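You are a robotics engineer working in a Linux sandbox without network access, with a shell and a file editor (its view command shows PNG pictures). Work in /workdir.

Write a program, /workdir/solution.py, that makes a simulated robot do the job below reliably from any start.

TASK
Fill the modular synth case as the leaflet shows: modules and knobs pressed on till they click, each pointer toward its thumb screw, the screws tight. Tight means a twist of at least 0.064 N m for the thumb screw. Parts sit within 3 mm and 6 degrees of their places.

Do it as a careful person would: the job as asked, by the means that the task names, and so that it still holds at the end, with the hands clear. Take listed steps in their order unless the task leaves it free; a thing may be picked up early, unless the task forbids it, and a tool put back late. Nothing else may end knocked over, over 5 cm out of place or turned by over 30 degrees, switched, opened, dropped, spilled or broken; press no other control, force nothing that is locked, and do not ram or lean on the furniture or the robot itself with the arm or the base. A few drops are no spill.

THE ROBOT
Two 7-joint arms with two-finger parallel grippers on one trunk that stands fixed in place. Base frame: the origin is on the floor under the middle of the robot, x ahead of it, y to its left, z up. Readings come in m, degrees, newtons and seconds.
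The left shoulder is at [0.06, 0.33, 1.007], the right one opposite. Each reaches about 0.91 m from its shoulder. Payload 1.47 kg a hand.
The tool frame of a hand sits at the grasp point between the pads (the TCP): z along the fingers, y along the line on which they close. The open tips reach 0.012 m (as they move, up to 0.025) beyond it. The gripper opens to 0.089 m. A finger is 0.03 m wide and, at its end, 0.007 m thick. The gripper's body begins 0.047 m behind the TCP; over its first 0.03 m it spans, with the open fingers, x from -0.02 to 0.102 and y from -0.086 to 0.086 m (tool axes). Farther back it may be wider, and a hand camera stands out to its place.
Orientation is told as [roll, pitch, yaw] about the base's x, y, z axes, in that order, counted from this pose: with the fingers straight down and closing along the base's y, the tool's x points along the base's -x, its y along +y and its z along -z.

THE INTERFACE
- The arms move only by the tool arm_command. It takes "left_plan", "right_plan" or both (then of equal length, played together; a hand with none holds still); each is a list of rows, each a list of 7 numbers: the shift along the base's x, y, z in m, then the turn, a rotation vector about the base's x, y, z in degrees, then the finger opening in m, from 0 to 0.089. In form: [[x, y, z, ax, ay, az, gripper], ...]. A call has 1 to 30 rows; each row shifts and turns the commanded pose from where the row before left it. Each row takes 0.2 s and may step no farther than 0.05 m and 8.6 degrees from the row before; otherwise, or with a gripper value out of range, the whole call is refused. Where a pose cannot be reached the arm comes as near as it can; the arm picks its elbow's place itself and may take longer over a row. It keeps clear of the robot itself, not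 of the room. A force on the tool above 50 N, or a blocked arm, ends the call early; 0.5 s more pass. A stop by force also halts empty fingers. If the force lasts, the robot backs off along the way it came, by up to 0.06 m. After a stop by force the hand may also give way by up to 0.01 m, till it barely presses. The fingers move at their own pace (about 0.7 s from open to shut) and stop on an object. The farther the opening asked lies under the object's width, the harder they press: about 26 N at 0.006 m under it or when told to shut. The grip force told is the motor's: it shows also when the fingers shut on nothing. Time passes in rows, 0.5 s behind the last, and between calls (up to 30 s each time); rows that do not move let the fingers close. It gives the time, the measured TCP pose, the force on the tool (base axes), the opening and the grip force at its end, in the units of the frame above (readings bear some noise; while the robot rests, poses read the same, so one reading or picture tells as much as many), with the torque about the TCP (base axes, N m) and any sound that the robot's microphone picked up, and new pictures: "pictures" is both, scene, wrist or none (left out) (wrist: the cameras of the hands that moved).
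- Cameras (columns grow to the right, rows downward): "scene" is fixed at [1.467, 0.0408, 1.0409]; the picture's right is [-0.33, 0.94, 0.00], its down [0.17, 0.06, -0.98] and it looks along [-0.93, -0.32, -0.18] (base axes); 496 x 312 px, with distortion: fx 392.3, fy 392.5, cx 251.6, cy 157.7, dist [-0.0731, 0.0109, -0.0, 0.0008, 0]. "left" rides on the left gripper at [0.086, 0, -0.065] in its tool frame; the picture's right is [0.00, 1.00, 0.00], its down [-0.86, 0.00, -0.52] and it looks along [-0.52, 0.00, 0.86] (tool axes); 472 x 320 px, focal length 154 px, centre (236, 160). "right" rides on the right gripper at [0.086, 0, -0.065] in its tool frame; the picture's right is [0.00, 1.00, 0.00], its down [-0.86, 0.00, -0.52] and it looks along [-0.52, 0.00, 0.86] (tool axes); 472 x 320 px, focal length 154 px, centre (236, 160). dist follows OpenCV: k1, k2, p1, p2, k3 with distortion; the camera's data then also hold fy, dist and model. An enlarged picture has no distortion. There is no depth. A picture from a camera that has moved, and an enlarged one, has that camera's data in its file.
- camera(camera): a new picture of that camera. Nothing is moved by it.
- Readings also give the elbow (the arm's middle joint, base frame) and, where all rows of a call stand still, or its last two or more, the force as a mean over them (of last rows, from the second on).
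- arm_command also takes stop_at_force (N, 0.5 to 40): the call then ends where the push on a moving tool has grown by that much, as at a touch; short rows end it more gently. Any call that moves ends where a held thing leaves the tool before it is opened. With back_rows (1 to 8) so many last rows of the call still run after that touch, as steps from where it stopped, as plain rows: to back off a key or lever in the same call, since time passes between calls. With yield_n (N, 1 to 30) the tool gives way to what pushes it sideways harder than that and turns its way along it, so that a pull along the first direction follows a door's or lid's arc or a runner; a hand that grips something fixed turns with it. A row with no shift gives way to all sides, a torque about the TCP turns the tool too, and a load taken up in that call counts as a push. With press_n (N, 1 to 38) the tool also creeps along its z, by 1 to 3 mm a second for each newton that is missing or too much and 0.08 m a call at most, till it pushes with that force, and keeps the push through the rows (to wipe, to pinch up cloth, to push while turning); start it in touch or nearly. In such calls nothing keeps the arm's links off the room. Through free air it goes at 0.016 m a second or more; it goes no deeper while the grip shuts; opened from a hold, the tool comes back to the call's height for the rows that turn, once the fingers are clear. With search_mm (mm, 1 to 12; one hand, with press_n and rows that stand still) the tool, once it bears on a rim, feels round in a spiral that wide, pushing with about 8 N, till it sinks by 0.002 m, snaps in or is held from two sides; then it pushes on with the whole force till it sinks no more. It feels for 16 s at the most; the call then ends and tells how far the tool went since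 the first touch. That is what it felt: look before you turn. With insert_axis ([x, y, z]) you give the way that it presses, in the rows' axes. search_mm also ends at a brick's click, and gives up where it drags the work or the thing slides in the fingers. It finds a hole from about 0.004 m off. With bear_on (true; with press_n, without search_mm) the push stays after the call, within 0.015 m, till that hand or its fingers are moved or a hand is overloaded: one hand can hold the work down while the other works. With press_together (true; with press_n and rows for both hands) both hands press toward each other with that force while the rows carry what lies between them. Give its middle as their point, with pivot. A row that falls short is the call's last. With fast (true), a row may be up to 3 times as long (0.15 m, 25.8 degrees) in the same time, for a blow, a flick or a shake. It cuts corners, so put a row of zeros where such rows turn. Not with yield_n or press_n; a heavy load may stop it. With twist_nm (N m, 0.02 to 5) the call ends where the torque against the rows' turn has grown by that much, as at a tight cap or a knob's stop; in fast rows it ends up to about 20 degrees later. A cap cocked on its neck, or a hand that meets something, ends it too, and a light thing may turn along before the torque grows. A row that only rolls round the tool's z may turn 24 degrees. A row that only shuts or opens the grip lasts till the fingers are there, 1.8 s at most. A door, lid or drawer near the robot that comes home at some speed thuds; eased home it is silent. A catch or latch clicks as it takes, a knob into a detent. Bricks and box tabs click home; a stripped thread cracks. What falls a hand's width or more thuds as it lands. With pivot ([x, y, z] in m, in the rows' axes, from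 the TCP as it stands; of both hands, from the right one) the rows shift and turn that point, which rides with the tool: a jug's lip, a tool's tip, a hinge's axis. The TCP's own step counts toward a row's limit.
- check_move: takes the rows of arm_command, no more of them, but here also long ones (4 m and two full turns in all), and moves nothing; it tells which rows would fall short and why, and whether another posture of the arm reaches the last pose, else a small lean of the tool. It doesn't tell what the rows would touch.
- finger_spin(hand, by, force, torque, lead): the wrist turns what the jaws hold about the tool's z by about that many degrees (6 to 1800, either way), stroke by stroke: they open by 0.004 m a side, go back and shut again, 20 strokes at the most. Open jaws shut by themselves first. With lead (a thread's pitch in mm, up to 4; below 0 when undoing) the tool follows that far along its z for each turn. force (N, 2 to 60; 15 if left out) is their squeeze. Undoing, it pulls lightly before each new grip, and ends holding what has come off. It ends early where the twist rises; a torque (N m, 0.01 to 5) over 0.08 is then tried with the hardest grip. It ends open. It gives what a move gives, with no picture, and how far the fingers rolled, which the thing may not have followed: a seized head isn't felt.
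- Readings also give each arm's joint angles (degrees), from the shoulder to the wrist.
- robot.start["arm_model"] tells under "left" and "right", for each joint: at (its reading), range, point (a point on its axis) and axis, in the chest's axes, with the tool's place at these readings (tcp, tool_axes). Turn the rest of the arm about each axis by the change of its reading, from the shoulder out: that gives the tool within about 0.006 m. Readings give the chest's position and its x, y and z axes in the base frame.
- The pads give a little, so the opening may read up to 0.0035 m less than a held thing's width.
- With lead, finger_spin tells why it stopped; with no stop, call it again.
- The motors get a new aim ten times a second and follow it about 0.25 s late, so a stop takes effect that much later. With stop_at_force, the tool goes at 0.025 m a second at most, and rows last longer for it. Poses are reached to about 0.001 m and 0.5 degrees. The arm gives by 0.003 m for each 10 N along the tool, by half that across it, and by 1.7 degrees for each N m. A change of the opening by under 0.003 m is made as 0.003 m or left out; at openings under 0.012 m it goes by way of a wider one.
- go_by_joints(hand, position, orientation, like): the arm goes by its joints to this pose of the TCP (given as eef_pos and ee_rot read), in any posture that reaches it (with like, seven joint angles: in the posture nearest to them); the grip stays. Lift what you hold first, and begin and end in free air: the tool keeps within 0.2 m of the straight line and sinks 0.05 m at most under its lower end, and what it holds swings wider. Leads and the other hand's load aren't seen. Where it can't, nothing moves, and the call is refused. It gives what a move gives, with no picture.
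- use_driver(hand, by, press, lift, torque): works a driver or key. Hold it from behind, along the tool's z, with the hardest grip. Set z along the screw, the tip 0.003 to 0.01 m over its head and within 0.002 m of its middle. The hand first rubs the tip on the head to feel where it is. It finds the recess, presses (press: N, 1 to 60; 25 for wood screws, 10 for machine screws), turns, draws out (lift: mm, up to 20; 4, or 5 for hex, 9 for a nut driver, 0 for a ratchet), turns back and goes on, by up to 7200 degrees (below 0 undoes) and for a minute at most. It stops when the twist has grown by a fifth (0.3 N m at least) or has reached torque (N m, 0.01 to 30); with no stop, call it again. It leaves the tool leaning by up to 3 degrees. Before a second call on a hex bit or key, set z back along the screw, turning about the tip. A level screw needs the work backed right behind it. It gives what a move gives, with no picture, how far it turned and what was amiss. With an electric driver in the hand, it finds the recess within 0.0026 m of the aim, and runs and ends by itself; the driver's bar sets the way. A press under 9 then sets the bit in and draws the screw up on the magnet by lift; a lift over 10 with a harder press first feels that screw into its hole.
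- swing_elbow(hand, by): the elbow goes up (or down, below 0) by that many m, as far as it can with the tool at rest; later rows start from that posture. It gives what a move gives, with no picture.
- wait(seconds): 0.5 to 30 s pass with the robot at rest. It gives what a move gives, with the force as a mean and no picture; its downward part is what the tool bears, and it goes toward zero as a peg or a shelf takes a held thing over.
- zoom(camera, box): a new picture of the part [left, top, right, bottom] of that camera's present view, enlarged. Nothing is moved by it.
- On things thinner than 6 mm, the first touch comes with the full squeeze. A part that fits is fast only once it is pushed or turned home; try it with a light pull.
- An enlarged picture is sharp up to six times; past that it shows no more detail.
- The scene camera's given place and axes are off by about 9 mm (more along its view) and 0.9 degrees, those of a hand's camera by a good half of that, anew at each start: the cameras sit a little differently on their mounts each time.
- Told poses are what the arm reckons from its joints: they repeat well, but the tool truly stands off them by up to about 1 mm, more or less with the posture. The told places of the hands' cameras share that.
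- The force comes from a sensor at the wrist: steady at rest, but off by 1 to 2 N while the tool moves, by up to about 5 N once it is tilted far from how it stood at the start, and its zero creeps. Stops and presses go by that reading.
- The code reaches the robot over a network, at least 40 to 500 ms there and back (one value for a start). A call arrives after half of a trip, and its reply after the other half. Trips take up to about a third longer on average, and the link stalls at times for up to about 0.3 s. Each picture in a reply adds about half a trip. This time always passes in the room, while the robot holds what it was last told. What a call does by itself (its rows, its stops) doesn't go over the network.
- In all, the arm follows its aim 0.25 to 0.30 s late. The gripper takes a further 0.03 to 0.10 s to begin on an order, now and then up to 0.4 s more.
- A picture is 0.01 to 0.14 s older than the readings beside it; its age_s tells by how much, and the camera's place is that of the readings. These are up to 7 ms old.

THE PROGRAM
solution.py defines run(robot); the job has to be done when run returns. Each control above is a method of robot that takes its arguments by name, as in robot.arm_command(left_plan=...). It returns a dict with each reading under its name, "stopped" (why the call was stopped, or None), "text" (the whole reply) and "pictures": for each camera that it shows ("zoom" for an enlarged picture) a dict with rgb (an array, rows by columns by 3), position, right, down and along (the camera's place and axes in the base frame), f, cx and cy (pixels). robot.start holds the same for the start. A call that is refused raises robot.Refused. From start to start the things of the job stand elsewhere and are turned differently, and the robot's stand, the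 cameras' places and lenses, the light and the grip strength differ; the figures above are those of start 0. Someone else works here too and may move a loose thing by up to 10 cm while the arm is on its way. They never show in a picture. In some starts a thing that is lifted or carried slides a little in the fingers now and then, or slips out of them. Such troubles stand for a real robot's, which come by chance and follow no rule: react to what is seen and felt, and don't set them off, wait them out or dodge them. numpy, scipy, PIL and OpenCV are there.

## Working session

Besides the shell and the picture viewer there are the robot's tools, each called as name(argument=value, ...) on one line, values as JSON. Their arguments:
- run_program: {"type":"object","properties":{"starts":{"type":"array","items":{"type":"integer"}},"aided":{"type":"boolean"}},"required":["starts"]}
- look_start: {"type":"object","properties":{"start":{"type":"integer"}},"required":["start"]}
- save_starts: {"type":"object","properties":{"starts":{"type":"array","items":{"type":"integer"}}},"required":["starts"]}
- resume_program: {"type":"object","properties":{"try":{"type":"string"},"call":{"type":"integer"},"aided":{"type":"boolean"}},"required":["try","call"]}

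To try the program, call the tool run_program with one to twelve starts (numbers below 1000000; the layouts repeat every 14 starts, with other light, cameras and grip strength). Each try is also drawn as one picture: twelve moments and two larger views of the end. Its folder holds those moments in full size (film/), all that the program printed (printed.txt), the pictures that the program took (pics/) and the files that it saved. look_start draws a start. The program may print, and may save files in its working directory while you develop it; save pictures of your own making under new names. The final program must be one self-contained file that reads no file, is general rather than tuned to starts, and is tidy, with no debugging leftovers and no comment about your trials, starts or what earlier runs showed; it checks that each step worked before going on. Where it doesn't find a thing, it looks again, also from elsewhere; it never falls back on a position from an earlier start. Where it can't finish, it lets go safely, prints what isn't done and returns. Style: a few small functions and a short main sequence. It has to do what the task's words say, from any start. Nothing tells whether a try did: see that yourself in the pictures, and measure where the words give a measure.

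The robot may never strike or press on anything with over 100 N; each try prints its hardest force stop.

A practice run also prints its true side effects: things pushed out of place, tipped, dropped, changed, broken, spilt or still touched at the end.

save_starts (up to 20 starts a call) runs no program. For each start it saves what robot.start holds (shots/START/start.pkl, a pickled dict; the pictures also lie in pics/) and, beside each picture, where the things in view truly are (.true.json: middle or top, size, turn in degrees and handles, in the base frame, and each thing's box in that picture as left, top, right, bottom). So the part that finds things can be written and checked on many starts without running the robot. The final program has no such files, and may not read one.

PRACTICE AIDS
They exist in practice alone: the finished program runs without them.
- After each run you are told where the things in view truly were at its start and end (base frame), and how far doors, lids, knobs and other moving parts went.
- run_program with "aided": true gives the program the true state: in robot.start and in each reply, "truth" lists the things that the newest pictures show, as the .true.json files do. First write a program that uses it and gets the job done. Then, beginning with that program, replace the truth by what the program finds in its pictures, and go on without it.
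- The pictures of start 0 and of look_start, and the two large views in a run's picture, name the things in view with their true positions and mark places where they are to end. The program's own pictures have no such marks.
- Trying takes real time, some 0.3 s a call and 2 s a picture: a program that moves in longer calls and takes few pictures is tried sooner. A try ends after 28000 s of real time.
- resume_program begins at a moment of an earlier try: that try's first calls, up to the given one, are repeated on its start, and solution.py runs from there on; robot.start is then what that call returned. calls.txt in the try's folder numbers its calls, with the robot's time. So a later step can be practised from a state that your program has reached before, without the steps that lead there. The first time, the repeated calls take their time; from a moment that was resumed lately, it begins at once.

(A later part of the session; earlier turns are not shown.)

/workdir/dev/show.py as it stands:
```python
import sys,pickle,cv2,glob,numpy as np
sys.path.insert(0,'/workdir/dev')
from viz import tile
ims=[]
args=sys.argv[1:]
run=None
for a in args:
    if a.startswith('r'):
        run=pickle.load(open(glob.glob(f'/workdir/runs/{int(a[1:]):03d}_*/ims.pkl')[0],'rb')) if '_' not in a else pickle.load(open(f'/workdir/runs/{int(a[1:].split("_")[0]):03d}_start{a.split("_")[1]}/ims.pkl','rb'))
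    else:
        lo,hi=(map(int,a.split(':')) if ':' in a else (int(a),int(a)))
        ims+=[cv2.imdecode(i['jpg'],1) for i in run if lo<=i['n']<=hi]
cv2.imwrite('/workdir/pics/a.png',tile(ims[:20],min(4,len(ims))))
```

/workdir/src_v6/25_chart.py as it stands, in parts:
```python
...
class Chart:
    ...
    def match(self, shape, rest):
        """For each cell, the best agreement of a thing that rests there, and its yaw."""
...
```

```bash
cd /workdir && python - <<'E'
import re,glob,collections
import numpy as np
D=collections.defaultdict(list)
for f in sorted(glob.glob('runs/029*/trace.txt')+glob.glob('runs/03[23]*/trace.txt')):
    prev=None
    for l in open(f):
        m=re.match(r'\[(\d+) t\d+\]\s+fit (\d+) ([a-z]+(?: knob| \d)?) (held)? ?([\d.]+) ',l)
        if not m: continue
        name,held,s=m[3],m[4],float(m[5])
        k='screw' if 'screw' in name else 'knob' if 'knob' in name else 'module' if name in('oscillator','noise','filter') else name
        if held: D['held '+k].append((s,f[5:17],m[2]))
        elif prev and prev[0] and int(m[1])-prev[1]<=3: D['base '+k].append((s,f[5:17],m[2]))
        prev=(held,int(m[1]))
for k,v in D.items():
    v.sort(); print(k,len(v),np.percentile([a[0] for a in v],[5,25,50]).round(2),[ (a[0],a[1][1:3]+'_'+a[1][9:],a[2]) for a in v[:7]])
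E
```

```text
held module 238 [0.8  0.85 0.88] [(0.59, '32_114', '94'), (0.62, '32_114', '96'), (0.74, '29_106', '93'), (0.74, '29_106', '95'), (0.74, '32_114', '102'), (0.75, '29_100', '106'), (0.77, '32_124', '92')]
base case 94 [0.78 0.87 0.93] [(0.66, '29_110', '106'), (0.7, '29_109', '115'), (0.71, '33_204', '121'), (0.73, '32_123', '92'), (0.77, '33_205', '100'), (0.79, '29_106', '116'), (0.79, '29_106', '94')]
held screw 471 [0.86 0.88 0.9 ] [(0.46, '29_102', '159'), (0.55, '33_202', '123'), (0.65, '29_111', '131'), (0.71, '32_130', '137'), (0.72, '32_138', '149'), (0.73, '29_101', '126'), (0.81, '32_135', '140')]
base block 88 [0.9  0.96 0.98] [(0.4, '32_112', '128'), (0.88, '29_109', '140'), (0.89, '33_213', '131'), (0.89, '33_213', '137'), (0.9, '29_108', '133'), (0.9, '33_213', '146'), (0.93, '29_103', '135')]
base module 140 [0.69 0.8  0.9 ] [(0.41, '33_202', '170'), (0.51, '29_110', '149'), (0.52, '33_213', '155'), (0.59, '29_107', '177'), (0.66, '33_204', '151'), (0.67, '32_118', '141'), (0.69, '32_118', '149')]
held knob 154 [0.83 0.9  0.92] [(0.23, '33_201', '175'), (0.39, '32_116', '180'), (0.73, '33_209', '227'), (0.76, '33_209', '229'), (0.8, '33_207', '168'), (0.82, '29_110', '193'), (0.82, '33_207', '170')]
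```

```bash
cd /workdir && python dev/show.py r33_202 170:171 r29_110 149:150 r29_107 177 r33_202 123 r29_102 159 r32_116 180
```

```text
(no output)
```

View /workdir/pics/a.png

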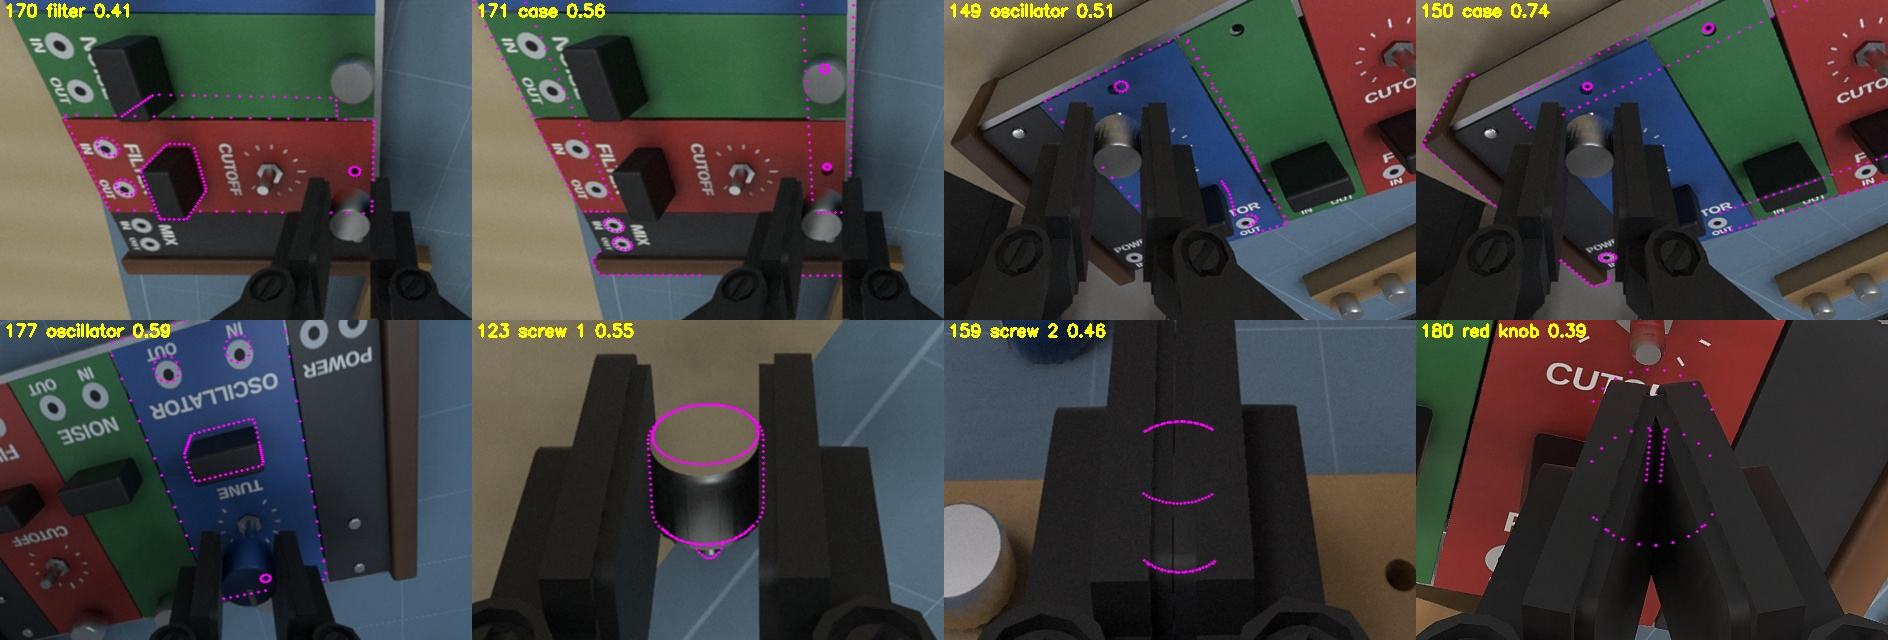

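run_program(starts=[300,301,302,303,304,305,306,307,308,309,310,311])

```text
start 300: the program ran to its end; ended at 1534 s after 604 calls; force stops 0; side effects: none; picture: runs/034_start300/film.png
truly, at the start (base frame, m): modular synth case middle [0.748, -0.2, 0.752], turned -168.0 degrees; oscillator module middle [0.553, -0.169, 0.756], turned 177.0 degrees; noise module middle [0.929, -0.27, 0.756], turned 180.0 degrees; filter module middle [0.491, 0.006, 0.756], turned 157.0 degrees; thumb screw middle [0.532, -0.349, 0.738], turned -129.0 degrees; thumb screw middle [0.578, -0.329, 0.738], turned 161.0 degrees; thumb screw middle [0.718, -0.078, 0.738], turned -29.0 degrees; blue knob middle [0.703, -0.348, 0.738], turned -123.0 degrees; red knob middle [0.419, -0.259, 0.738], turned 69.0 degrees; modular synth leaflet middle [0.69, -0.484, 0.863], turned 180.0 degrees; screw block middle [0.525, -0.272, 0.738], turned 180.0 degrees
truly, at the end (base frame, m): modular synth case middle [0.697, -0.16, 0.752], turned -169.0 degrees; oscillator module middle [0.742, -0.151, 0.764], turned -169.0 degrees; noise module middle [0.692, -0.161, 0.764], turned -168.0 degrees; filter module middle [0.647, -0.17, 0.764], turned -169.0 degrees; thumb screw middle [0.703, -0.216, 0.773], turned 103.0 degrees; thumb screw middle [0.752, -0.206, 0.773], turned 88.0 degrees; thumb screw middle [0.658, -0.225, 0.773], turned 73.0 degrees; blue knob middle [0.745, -0.169, 0.781], turned -168.0 degrees; red knob middle [0.651, -0.188, 0.781], turned -168.0 degrees; screw block middle [0.525, -0.272, 0.738], turned 180.0 degrees; modular synth leaflet middle [0.69, -0.484, 0.863], turned 180.0 degrees
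{'oscillator': [0.3, 0.2, 0.4], 'noise': [0.9, 0.3, -0.1], 'filter': [0.3, 0.5, -0.2], 'screw 1': [0.8, -0.5, 0.1], 'screw 2': [-0.0, -0.4, 0.1], 'screw 3': [0.5, -0.8, -0.1], 'blue knob': [0.4, -0.2, 0.1], 'red knob': [0.8, 0.8, 0.4]}
troubles: None clock 1533.8 calls 604

start 301: the program ran to its end; ended at 1490 s after 662 calls; force stops 0; side effects: none; picture: runs/034_start301/film.png
truly, at the start (base frame, m): modular synth case middle [0.77, -0.239, 0.752], turned -92.0 degrees; oscillator module middle [0.568, -0.139, 0.756], turned 3.0 degrees; noise module middle [0.906, -0.2, 0.75], turned -7.0 degrees; filter module middle [0.471, -0.165, 0.756], turned 165.0 degrees; thumb screw middle [0.478, -0.323, 0.738], turned 15.0 degrees; thumb screw middle [0.631, -0.186, 0.738], turned 101.0 degrees; thumb screw middle [0.69, -0.072, 0.738], turned 136.0 degrees; blue knob middle [0.521, -0.347, 0.738], turned 7.0 degrees; red knob middle [0.665, -0.142, 0.738], turned -16.0 degrees; modular synth leaflet middle [0.69, -0.484, 0.863], turned 180.0 degrees; screw block middle [0.525, -0.272, 0.738], turned 180.0 degrees
truly, at the end (base frame, m): modular synth case middle [0.69, -0.226, 0.752], turned -93.0 degrees; oscillator module middle [0.692, -0.18, 0.764], turned -93.0 degrees; noise module middle [0.69, -0.231, 0.764], turned -92.0 degrees; filter module middle [0.687, -0.277, 0.764], turned -92.0 degrees; thumb screw middle [0.746, -0.234, 0.773], turned 94.0 degrees; thumb screw middle [0.748, -0.183, 0.773], turned 84.0 degrees; thumb screw middle [0.743, -0.279, 0.773], turned 10.0 degrees; blue knob middle [0.71, -0.181, 0.781], turned -94.0 degrees; red knob middle [0.705, -0.277, 0.781], turned -94.0 degrees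; screw block middle [0.525, -0.272, 0.738], turned -180.0 degrees; modular synth leaflet middle [0.69, -0.484, 0.863], turned 180.0 degrees
{'oscillator': [-0.3, 0.1, 0.2], 'noise': [0.2, 0.9, 0.3], 'filter': [-0.3, 0.5, 0.2], 'screw 1': [0.9, -0.2, -0.1], 'screw 2': [0.9, -0.4, 0.1], 'screw 3': [0.8, -0.4, -0.1], 'blue knob': [1.1, 0.4, -1.1], 'red knob': [0.5, -0.7, -1.0]}
troubles: ['[294] a move was stopped in row 5 : the held thing left the tool'] clock 1490.1 calls 662

start 302: the program ran to its end; ended at 1468 s after 638 calls; force stops 0; side effects: none; picture: runs/034_start302/film.png
truly, at the start (base frame, m): modular synth case middle [0.726, -0.079, 0.752], turned 77.0 degrees; oscillator module middle [0.583, -0.073, 0.756], turned 177.0 degrees; noise module middle [0.87, -0.295, 0.75], turned 112.0 degrees; filter module middle [0.458, -0.156, 0.756], turned 170.0 degrees; thumb screw middle [0.556, 0.037, 0.738], turned 178.0 degrees; thumb screw middle [0.632, -0.282, 0.738], turned -8.0 degrees; thumb screw middle [0.761, -0.348, 0.738], turned -48.0 degrees; blue knob middle [0.726, -0.268, 0.738], turned 171.0 degrees; red knob middle [0.626, -0.339, 0.738], turned 124.0 degrees; screw block middle [0.525, -0.272, 0.738], turned 180.0 degrees; modular synth leaflet middle [0.7, -0.484, 0.863], turned 180.0 degrees
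truly, at the end (base frame, m): modular synth case middle [0.726, -0.079, 0.752], turned 77.0 degrees; oscillator module middle [0.716, -0.124, 0.764], turned 77.0 degrees; noise module middle [0.727, -0.074, 0.765], turned 77.0 degrees; filter module middle [0.737, -0.03, 0.764], turned 77.0 degrees; thumb screw middle [0.683, -0.017, 0.773], turned 84.0 degrees; thumb screw middle [0.661, -0.111, 0.773], turned 111.0 degrees; thumb screw middle [0.673, -0.062, 0.773], turned 80.0 degrees; blue knob middle [0.698, -0.12, 0.781], turned 77.0 degrees; red knob middle [0.72, -0.025, 0.781], turned 77.0 degrees; screw block middle [0.525, -0.272, 0.738], turned -180.0 degrees; modular synth leaflet middle [0.7, -0.484, 0.863], turned 180.0 degrees
{'oscillator': [-0.1, 0.2, 0.5], 'noise': [0.1, 0.1, -0.1], 'filter': [0.1, 1.0, -0.2], 'screw 1': [0.5, 0.5, 0.0], 'screw 2': [0.2, 1.0, 0.1], 'screw 3': [0.6, -0.6, -0.0], 'blue knob': [1.4, -0.5, -0.6], 'red knob': [0.9, 0.7, -0.1]}
troubles: None clock 1468.4 calls 638

start 303: the program ran to its end; ended at 1491 s after 695 calls; force stops 0; side effects: none; picture: runs/034_start303/film.png
truly, at the start (base frame, m): modular synth case middle [0.738, -0.287, 0.752], turned 180.0 degrees; oscillator module middle [0.566, -0.255, 0.756], turned -180.0 degrees; noise module middle [0.919, -0.25, 0.75], turned 6.0 degrees; filter module middle [0.493, -0.234, 0.756], turned -179.0 degrees; thumb screw middle [0.731, -0.411, 0.738], turned 6.0 degrees; thumb screw middle [0.664, -0.411, 0.738], turned -109.0 degrees; thumb screw middle [0.536, -0.44, 0.738], turned -113.0 degrees; blue knob middle [0.614, -0.442, 0.738], turned 61.0 degrees; red knob middle [0.698, -0.061, 0.738], turned -40.0 degrees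; screw block middle [0.525, -0.372, 0.738], turned 180.0 degrees; modular synth leaflet middle [0.688, -0.578, 0.863], turned 178.0 degrees
truly, at the end (base frame, m): modular synth case middle [0.716, -0.279, 0.752], turned 180.0 degrees; oscillator module middle [0.762, -0.279, 0.764], turned 180.0 degrees; noise module middle [0.711, -0.279, 0.764], turned 180.0 degrees; filter module middle [0.666, -0.279, 0.765], turned 179.0 degrees; thumb screw middle [0.762, -0.335, 0.773], turned 90.0 degrees; thumb screw middle [0.711, -0.335, 0.773], turned 123.0 degrees; thumb screw middle [0.666, -0.335, 0.773], turned 117.0 degrees; blue knob middle [0.762, -0.297, 0.781], turned 179.0 degrees; red knob middle [0.666, -0.297, 0.781], turned -179.0 degrees; screw block middle [0.525, -0.373, 0.738], turned 180.0 degrees
{'oscillator': [-0.5, 0.4, -0.6], 'noise': [0.9, 0.2, -0.2], 'filter': [0.6, 0.1, -0.0], 'screw 1': [1.5, -1.0, 0.0], 'screw 2': [0.9, -0.3, 0.2], 'screw 3': [1.0, 0.3, -0.1], 'blue knob': [0.2, -2.2, -0.8], 'red knob': [0.8, -0.8, 0.4]}
troubles: None clock 1491.1 calls 695

start 304: the program ran to its end; ended at 1483 s after 612 calls; force stops 0; side effects: none; picture: runs/034_start304/film.png
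truly, at the start (base frame, m): modular synth case middle [0.748, -0.183, 0.752], turned -74.0 degrees; oscillator module middle [0.575, -0.165, 0.756], turned -164.0 degrees; noise module middle [0.911, -0.333, 0.756], turned -170.0 degrees; filter module middle [0.48, -0.261, 0.756], turned 175.0 degrees; thumb screw middle [0.784, -0.343, 0.738], turned -92.0 degrees; thumb screw middle [0.486, -0.443, 0.738], turned 58.0 degrees; thumb screw middle [0.416, -0.295, 0.738], turned 70.0 degrees; blue knob middle [0.436, -0.161, 0.738], turned -79.0 degrees; red knob middle [0.682, -0.382, 0.738], turned 86.0 degrees; screw block middle [0.525, -0.372, 0.738], turned 180.0 degrees; modular synth leaflet middle [0.69, -0.584, 0.863], turned 180.0 degrees
truly, at the end (base frame, m): modular synth case middle [0.685, -0.175, 0.752], turned -75.0 degrees; oscillator module middle [0.673, -0.131, 0.764], turned -74.0 degrees; noise module middle [0.686, -0.18, 0.764], turned -74.0 degrees; filter module middle [0.698, -0.224, 0.764], turned -74.0 degrees; thumb screw middle [0.727, -0.116, 0.773], turned 107.0 degrees; thumb screw middle [0.74, -0.165, 0.773], turned 108.0 degrees; thumb screw middle [0.752, -0.209, 0.773], turned 108.0 degrees; blue knob middle [0.69, -0.126, 0.781], turned -74.0 degrees; red knob middle [0.715, -0.219, 0.781], turned -76.0 degrees; screw block middle [0.524, -0.372, 0.738], turned -180.0 degrees
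{'oscillator': [-0.4, 0.1, 0.3], 'noise': [-0.1, 0.4, 0.4], 'filter': [0.1, -0.6, -0.3], 'screw 1': [1.0, -0.8, 0.2], 'screw 2': [0.9, 0.1, 0.2], 'screw 3': [0.7, 1.4, 0.3], 'blue knob': [0.7, -0.6, 0.0], 'red knob': [1.8, 0.5, -1.2]}
troubles: None clock 1482.9 calls 612

start 305: the program ran to its end; ended at 1405 s after 571 calls; force stops 0; side effects: none; picture: runs/034_start305/film.png
truly, at the start (base frame, m): modular synth case middle [0.687, -0.316, 0.752], turned 88.0 degrees; oscillator module middle [0.671, -0.089, 0.756], turned -177.0 degrees; noise module middle [0.882, -0.22, 0.75], turned 51.0 degrees; filter module middle [0.545, -0.163, 0.756], turned -179.0 degrees; thumb screw middle [0.432, -0.412, 0.738], turned 162.0 degrees; thumb screw middle [0.498, -0.425, 0.738], turned 116.0 degrees; thumb screw middle [0.552, -0.31, 0.738], turned -13.0 degrees; blue knob middle [0.545, -0.431, 0.738], turned -17.0 degrees; red knob middle [0.546, -0.272, 0.738], turned 171.0 degrees; screw block middle [0.525, -0.372, 0.738], turned 180.0 degrees
truly, at the end (base frame, m): modular synth case middle [0.686, -0.316, 0.752], turned 88.0 degrees; oscillator module middle [0.684, -0.361, 0.764], turned 88.0 degrees; noise module middle [0.686, -0.31, 0.765], turned 88.0 degrees; filter module middle [0.687, -0.265, 0.764], turned 87.0 degrees; thumb screw middle [0.628, -0.359, 0.773], turned 123.0 degrees; thumb screw middle [0.63, -0.309, 0.773], turned 120.0 degrees; thumb screw middle [0.631, -0.263, 0.773], turned 88.0 degrees; blue knob middle [0.666, -0.361, 0.781], turned 88.0 degrees; red knob middle [0.669, -0.264, 0.781], turned 88.0 degrees; screw block middle [0.525, -0.372, 0.738], turned -180.0 degrees
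{'oscillator': [-0.1, -0.4, 0.1], 'noise': [0.1, -0.1, -0.1], 'filter': [0.2, 0.1, -0.7], 'screw 1': [0.6, 0.5, 0.2], 'screw 2': [0.8, -0.2, 0.3], 'screw 3': [0.6, -0.8, 0.1], 'blue knob': [0.2, -1.7, -0.0], 'red knob': [1.0, -0.4, 0.6]}
troubles: None clock 1405.0 calls 571

start 306: the program ran to its end; ended at 1679 s after 738 calls; force stops 0; side effects: none; picture: runs/034_start306/film.png
truly, at the start (base frame, m): modular synth case middle [0.806, 0.0, 0.752], turned -16.0 degrees; oscillator module middle [0.61, 0.059, 0.756], turned -5.0 degrees; noise module middle [0.758, -0.179, 0.75], turned -84.0 degrees; filter module middle [0.492, 0.069, 0.756], turned -27.0 degrees; thumb screw middle [0.619, -0.159, 0.738], turned -10.0 degrees; thumb screw middle [0.567, -0.109, 0.738], turned 11.0 degrees; thumb screw middle [0.633, -0.227, 0.738], turned -41.0 degrees; blue knob middle [0.431, -0.086, 0.738], turned 108.0 degrees; red knob middle [0.623, -0.094, 0.738], turned -123.0 degrees; screw block middle [0.525, -0.172, 0.738], turned 180.0 degrees; modular synth leaflet middle [0.69, -0.384, 0.863], turned 180.0 degrees
truly, at the end (base frame, m): modular synth case middle [0.575, 0.034, 0.752], turned -20.0 degrees; oscillator module middle [0.532, 0.049, 0.764], turned -20.0 degrees; noise module middle [0.579, 0.032, 0.764], turned -19.0 degrees; filter module middle [0.623, 0.017, 0.764], turned -20.0 degrees; thumb screw middle [0.55, 0.102, 0.773], turned 117.0 degrees; thumb screw middle [0.598, 0.085, 0.773], turned 103.0 degrees; thumb screw middle [0.641, 0.07, 0.773], turned 158.0 degrees; blue knob middle [0.538, 0.066, 0.781], turned -19.0 degrees; red knob middle [0.629, 0.034, 0.781], turned -20.0 degrees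; screw block middle [0.525, -0.172, 0.738], turned 180.0 degrees; modular synth leaflet middle [0.69, -0.384, 0.863], turned 180.0 degrees
{'oscillator': [0.7, 0.1, 0.0], 'noise': [0.2, -0.4, -0.5], 'filter': [0.4, -1.3, -0.3], 'screw 1': [1.1, 0.1, 0.0], 'screw 2': [1.1, -0.5, 0.2], 'screw 3': [-0.5, 1.2, -0.1], 'blue knob': [0.7, -0.6, 0.8], 'red knob': [0.5, 0.8, 0.0]}
troubles: ['[341] the screw 2 is no longer where it was'] clock 1679.1 calls 738

start 307: the program ran to its end; ended at 1568 s after 736 calls; force stops 0; side effects: none; picture: runs/034_start307/film.png
truly, at the start (base frame, m): modular synth case middle [0.754, -0.237, 0.752], turned 5.0 degrees; oscillator module middle [0.585, -0.052, 0.756], turned -159.0 degrees; noise module middle [0.928, -0.292, 0.756], turned 168.0 degrees; filter module middle [0.463, -0.048, 0.756], turned 172.0 degrees; thumb screw middle [0.589, -0.324, 0.738], turned -157.0 degrees; thumb screw middle [0.483, -0.346, 0.738], turned -39.0 degrees; thumb screw middle [0.702, -0.03, 0.738], turned 175.0 degrees; blue knob middle [0.734, -0.345, 0.738], turned -174.0 degrees; red knob middle [0.425, -0.405, 0.738], turned 32.0 degrees; screw block middle [0.525, -0.272, 0.738], turned 180.0 degrees; modular synth leaflet middle [0.692, -0.475, 0.863], turned -180.0 degrees
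truly, at the end (base frame, m): modular synth case middle [0.711, -0.214, 0.752], turned 22.0 degrees; oscillator module middle [0.669, -0.231, 0.764], turned 22.0 degrees; noise module middle [0.716, -0.212, 0.764], turned 22.0 degrees; filter module middle [0.758, -0.195, 0.764], turned 22.0 degrees; thumb screw middle [0.648, -0.179, 0.773], turned 123.0 degrees; thumb screw middle [0.738, -0.143, 0.773], turned 117.0 degrees; thumb screw middle [0.695, -0.16, 0.773], turned 122.0 degrees; blue knob middle [0.662, -0.214, 0.781], turned 22.0 degrees; red knob middle [0.752, -0.179, 0.781], turned 21.0 degrees; screw block middle [0.526, -0.273, 0.738], turned -180.0 degrees; modular synth leaflet middle [0.692, -0.475, 0.863], turned -180.0 degrees
{'oscillator': [0.4, 0.4, -0.0], 'noise': [0.7, -0.0, 0.5], 'filter': [-0.7, -0.8, 0.5], 'screw 1': [1.2, 0.6, -0.2], 'screw 2': [1.8, 1.0, -0.1], 'screw 3': [1.4, 1.2, 0.1], 'blue knob': [0.9, -0.2, 0.1], 'red knob': [0.3, 0.7, -1.0]}
troubles: ['[213] the filter is no longer where it was'] clock 1568.3 calls 736

start 308: the program ran to its end; ended at 1495 s after 663 calls; force stops 0; side effects: none; picture: runs/034_start308/film.png
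truly, at the start (base frame, m): modular synth case middle [0.759, -0.198, 0.752], turned -63.0 degrees; oscillator module middle [0.588, -0.245, 0.756], turned -178.0 degrees; noise module middle [0.921, -0.282, 0.756], turned 174.0 degrees; filter module middle [0.479, -0.23, 0.756], turned -155.0 degrees; thumb screw middle [0.628, -0.421, 0.738], turned -29.0 degrees; thumb screw middle [0.679, -0.392, 0.738], turned 66.0 degrees; thumb screw middle [0.579, -0.42, 0.738], turned 106.0 degrees; blue knob middle [0.499, -0.453, 0.738], turned 6.0 degrees; red knob middle [0.422, -0.411, 0.738], turned -91.0 degrees; screw block middle [0.525, -0.372, 0.738], turned 180.0 degrees; modular synth leaflet middle [0.693, -0.582, 0.863], turned -180.0 degrees
truly, at the end (base frame, m): modular synth case middle [0.681, -0.188, 0.752], turned -64.0 degrees; oscillator module middle [0.661, -0.147, 0.764], turned -64.0 degrees; noise module middle [0.683, -0.193, 0.764], turned -64.0 degrees; filter module middle [0.703, -0.234, 0.764], turned -64.0 degrees; thumb screw middle [0.711, -0.123, 0.773], turned 107.0 degrees; thumb screw middle [0.753, -0.209, 0.773], turned 120.0 degrees; thumb screw middle [0.733, -0.168, 0.773], turned 117.0 degrees; blue knob middle [0.677, -0.139, 0.781], turned -66.0 degrees; red knob middle [0.719, -0.226, 0.781], turned -64.0 degrees; screw block middle [0.525, -0.372, 0.738], turned -180.0 degrees
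{'oscillator': [-0.3, 0.3, -0.1], 'noise': [-0.2, 0.1, -0.1], 'filter': [-0.5, -0.2, -0.2], 'screw 1': [0.6, 0.1, 0.1], 'screw 2': [1.7, -0.5, 0.1], 'screw 3': [0.7, -0.1, 0.2], 'blue knob': [0.7, -0.1, -2.1], 'red knob': [1.1, 0.2, -0.1]}
troubles: None clock 1495.2 calls 663

start 309: the program ran to its end; ended at 1302 s after 569 calls; force stops 0; side effects: none; picture: runs/034_start309/film.png
truly, at the start (base frame, m): modular synth case middle [0.744, -0.173, 0.752], turned -169.0 degrees; oscillator module middle [0.559, -0.116, 0.756], turned -179.0 degrees; noise module middle [0.93, -0.301, 0.756], turned -180.0 degrees; filter module middle [0.486, -0.121, 0.756], turned -180.0 degrees; thumb screw middle [0.475, -0.331, 0.738], turned 64.0 degrees; thumb screw middle [0.589, -0.328, 0.738], turned -140.0 degrees; thumb screw middle [0.528, -0.02, 0.738], turned -18.0 degrees; blue knob middle [0.772, -0.345, 0.738], turned -62.0 degrees; red knob middle [0.708, -0.346, 0.738], turned 49.0 degrees; screw block middle [0.525, -0.272, 0.738], turned 180.0 degrees; modular synth leaflet middle [0.69, -0.484, 0.863], turned 180.0 degrees
truly, at the end (base frame, m): modular synth case middle [0.705, -0.168, 0.752], turned -175.0 degrees; oscillator module middle [0.75, -0.165, 0.764], turned -175.0 degrees; noise module middle [0.7, -0.169, 0.764], turned -176.0 degrees; filter module middle [0.654, -0.173, 0.764], turned -175.0 degrees; thumb screw middle [0.704, -0.225, 0.773], turned 94.0 degrees; thumb screw middle [0.755, -0.22, 0.773], turned 93.0 degrees; thumb screw middle [0.659, -0.229, 0.773], turned 94.0 degrees; blue knob middle [0.752, -0.183, 0.781], turned -175.0 degrees; red knob middle [0.656, -0.191, 0.781],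 turned -176.0 degrees; screw block middle [0.525, -0.273, 0.738], turned 180.0 degrees; modular synth leaflet middle [0.69, -0.484, 0.863], turned 180.0 degrees
{'oscillator': [-0.4, 0.4, -0.4], 'noise': [0.4, 0.3, -0.0], 'filter': [0.3, -0.1, 0.6], 'screw 1': [0.5, -0.5, 0.2], 'screw 2': [1.0, -0.6, -0.7], 'screw 3': [0.9, -0.5, 0.5], 'blue knob': [0.6, -0.7, 0.4], 'red knob': [0.8, 0.5, -0.8]}
troubles: None clock 1301.6 calls 569

start 310: the program ran to its end; ended at 1241 s after 576 calls; force stops 0; side effects: none; picture: runs/034_start310/film.png
truly, at the start (base frame, m): modular synth case middle [0.776, -0.121, 0.752], turned -180.0 degrees; oscillator module middle [0.617, 0.033, 0.756], turned -167.0 degrees; noise module middle [0.74, -0.263, 0.75], turned 90.0 degrees; filter module middle [0.502, 0.093, 0.756], turned -146.0 degrees; thumb screw middle [0.502, -0.28, 0.738], turned 21.0 degrees; thumb screw middle [0.606, -0.133, 0.738], turned -29.0 degrees; thumb screw middle [0.44, -0.231, 0.738], turned 97.0 degrees; blue knob middle [0.608, -0.268, 0.738], turned 128.0 degrees; red knob middle [0.57, -0.082, 0.738], turned 95.0 degrees; modular synth leaflet middle [0.709, -0.43, 0.863], turned 179.0 degrees; screw block middle [0.525, -0.222, 0.738], turned 180.0 degrees
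truly, at the end (base frame, m): modular synth case middle [0.713, -0.146, 0.752], turned 171.0 degrees; oscillator module middle [0.759, -0.153, 0.764], turned 171.0 degrees; noise module middle [0.708, -0.145, 0.764], turned 170.0 degrees; filter module middle [0.663, -0.138, 0.764], turned 171.0 degrees; thumb screw middle [0.699, -0.2, 0.773], turned 111.0 degrees; thumb screw middle [0.749, -0.209, 0.773], turned 128.0 degrees; thumb screw middle [0.654, -0.193, 0.773], turned 91.0 degrees; blue knob middle [0.756, -0.171, 0.781], turned 171.0 degrees; red knob middle [0.66, -0.155, 0.781], turned 171.0 degrees; screw block middle [0.525, -0.222, 0.738], turned 180.0 degrees; modular synth leaflet middle [0.709, -0.43, 0.863], turned 179.0 degrees
{'oscillator': [-0.1, 0.2, 0.2], 'noise': [0.7, -0.2, 0.4], 'filter': [0.3, -0.1, 0.0], 'screw 1': [0.8, -0.7, 0.2], 'screw 2': [1.4, -0.4, 0.0], 'screw 3': [0.7, -0.3, -0.1], 'blue knob': [-0.4, -0.1, -0.3], 'red knob': [0.6, 0.7, 0.1]}
troubles: None clock 1241.0 calls 576

start 311: the program ran to its end; ended at 1573 s after 738 calls; force stops 1, the hardest at 50 N; side effects: none; picture: runs/034_start311/film.png
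truly, at the start (base frame, m): modular synth case middle [0.741, -0.107, 0.752], turned 2.0 degrees; oscillator module middle [0.569, -0.068, 0.756], turned -177.0 degrees; noise module middle [0.71, -0.235, 0.75], turned 87.0 degrees; filter module middle [0.489, -0.065, 0.756], turned -176.0 degrees; thumb screw middle [0.832, -0.312, 0.738], turned -153.0 degrees; thumb screw middle [0.56, -0.341, 0.738], turned -165.0 degrees; thumb screw middle [0.471, -0.328, 0.738], turned -176.0 degrees; blue knob middle [0.441, -0.37, 0.738], turned 97.0 degrees; red knob middle [0.722, -0.298, 0.738], turned 63.0 degrees; screw block middle [0.525, -0.272, 0.738], turned 180.0 degrees; modular synth leaflet middle [0.69, -0.484, 0.863], turned 180.0 degrees
truly, at the end (base frame, m): modular synth case middle [0.662, -0.124, 0.752], turned 1.0 degrees; oscillator module middle [0.617, -0.124, 0.764], turned 1.0 degrees; noise module middle [0.667, -0.124, 0.764], turned 1.0 degrees; filter module middle [0.713, -0.123, 0.764], turned 1.0 degrees; thumb screw middle [0.712, -0.067, 0.773], turned 103.0 degrees; thumb screw middle [0.667, -0.068, 0.773], turned 106.0 degrees; thumb screw middle [0.616, -0.068, 0.773], turned 100.0 degrees; blue knob middle [0.616, -0.106, 0.781], turned 1.0 degrees; red knob middle [0.713, -0.105, 0.781], turned 0.0 degrees; screw block middle [0.525, -0.272, 0.738], turned 180.0 degrees; modular synth leaflet middle [0.69, -0.484, 0.863], turned 180.0 degrees
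{'oscillator': [0.1, 0.2, -0.2], 'noise': [-0.1, -0.4, 0.1], 'filter': [0.3, -0.4, -0.6], 'screw 1': [1.3, 1.3, -0.0], 'screw 2': [1.6, 0.1, -0.1], 'screw 3': [0.1, 0.7, -0.1], 'blue knob': [-0.0, -0.8, 0.7], 'red knob': [0.7, -0.6, 0.2]}
troubles: ['[82] the oscillator is no longer where it was', '[615] the blue knob does not sit well in the fingers'] clock 1573.0 calls 738
```

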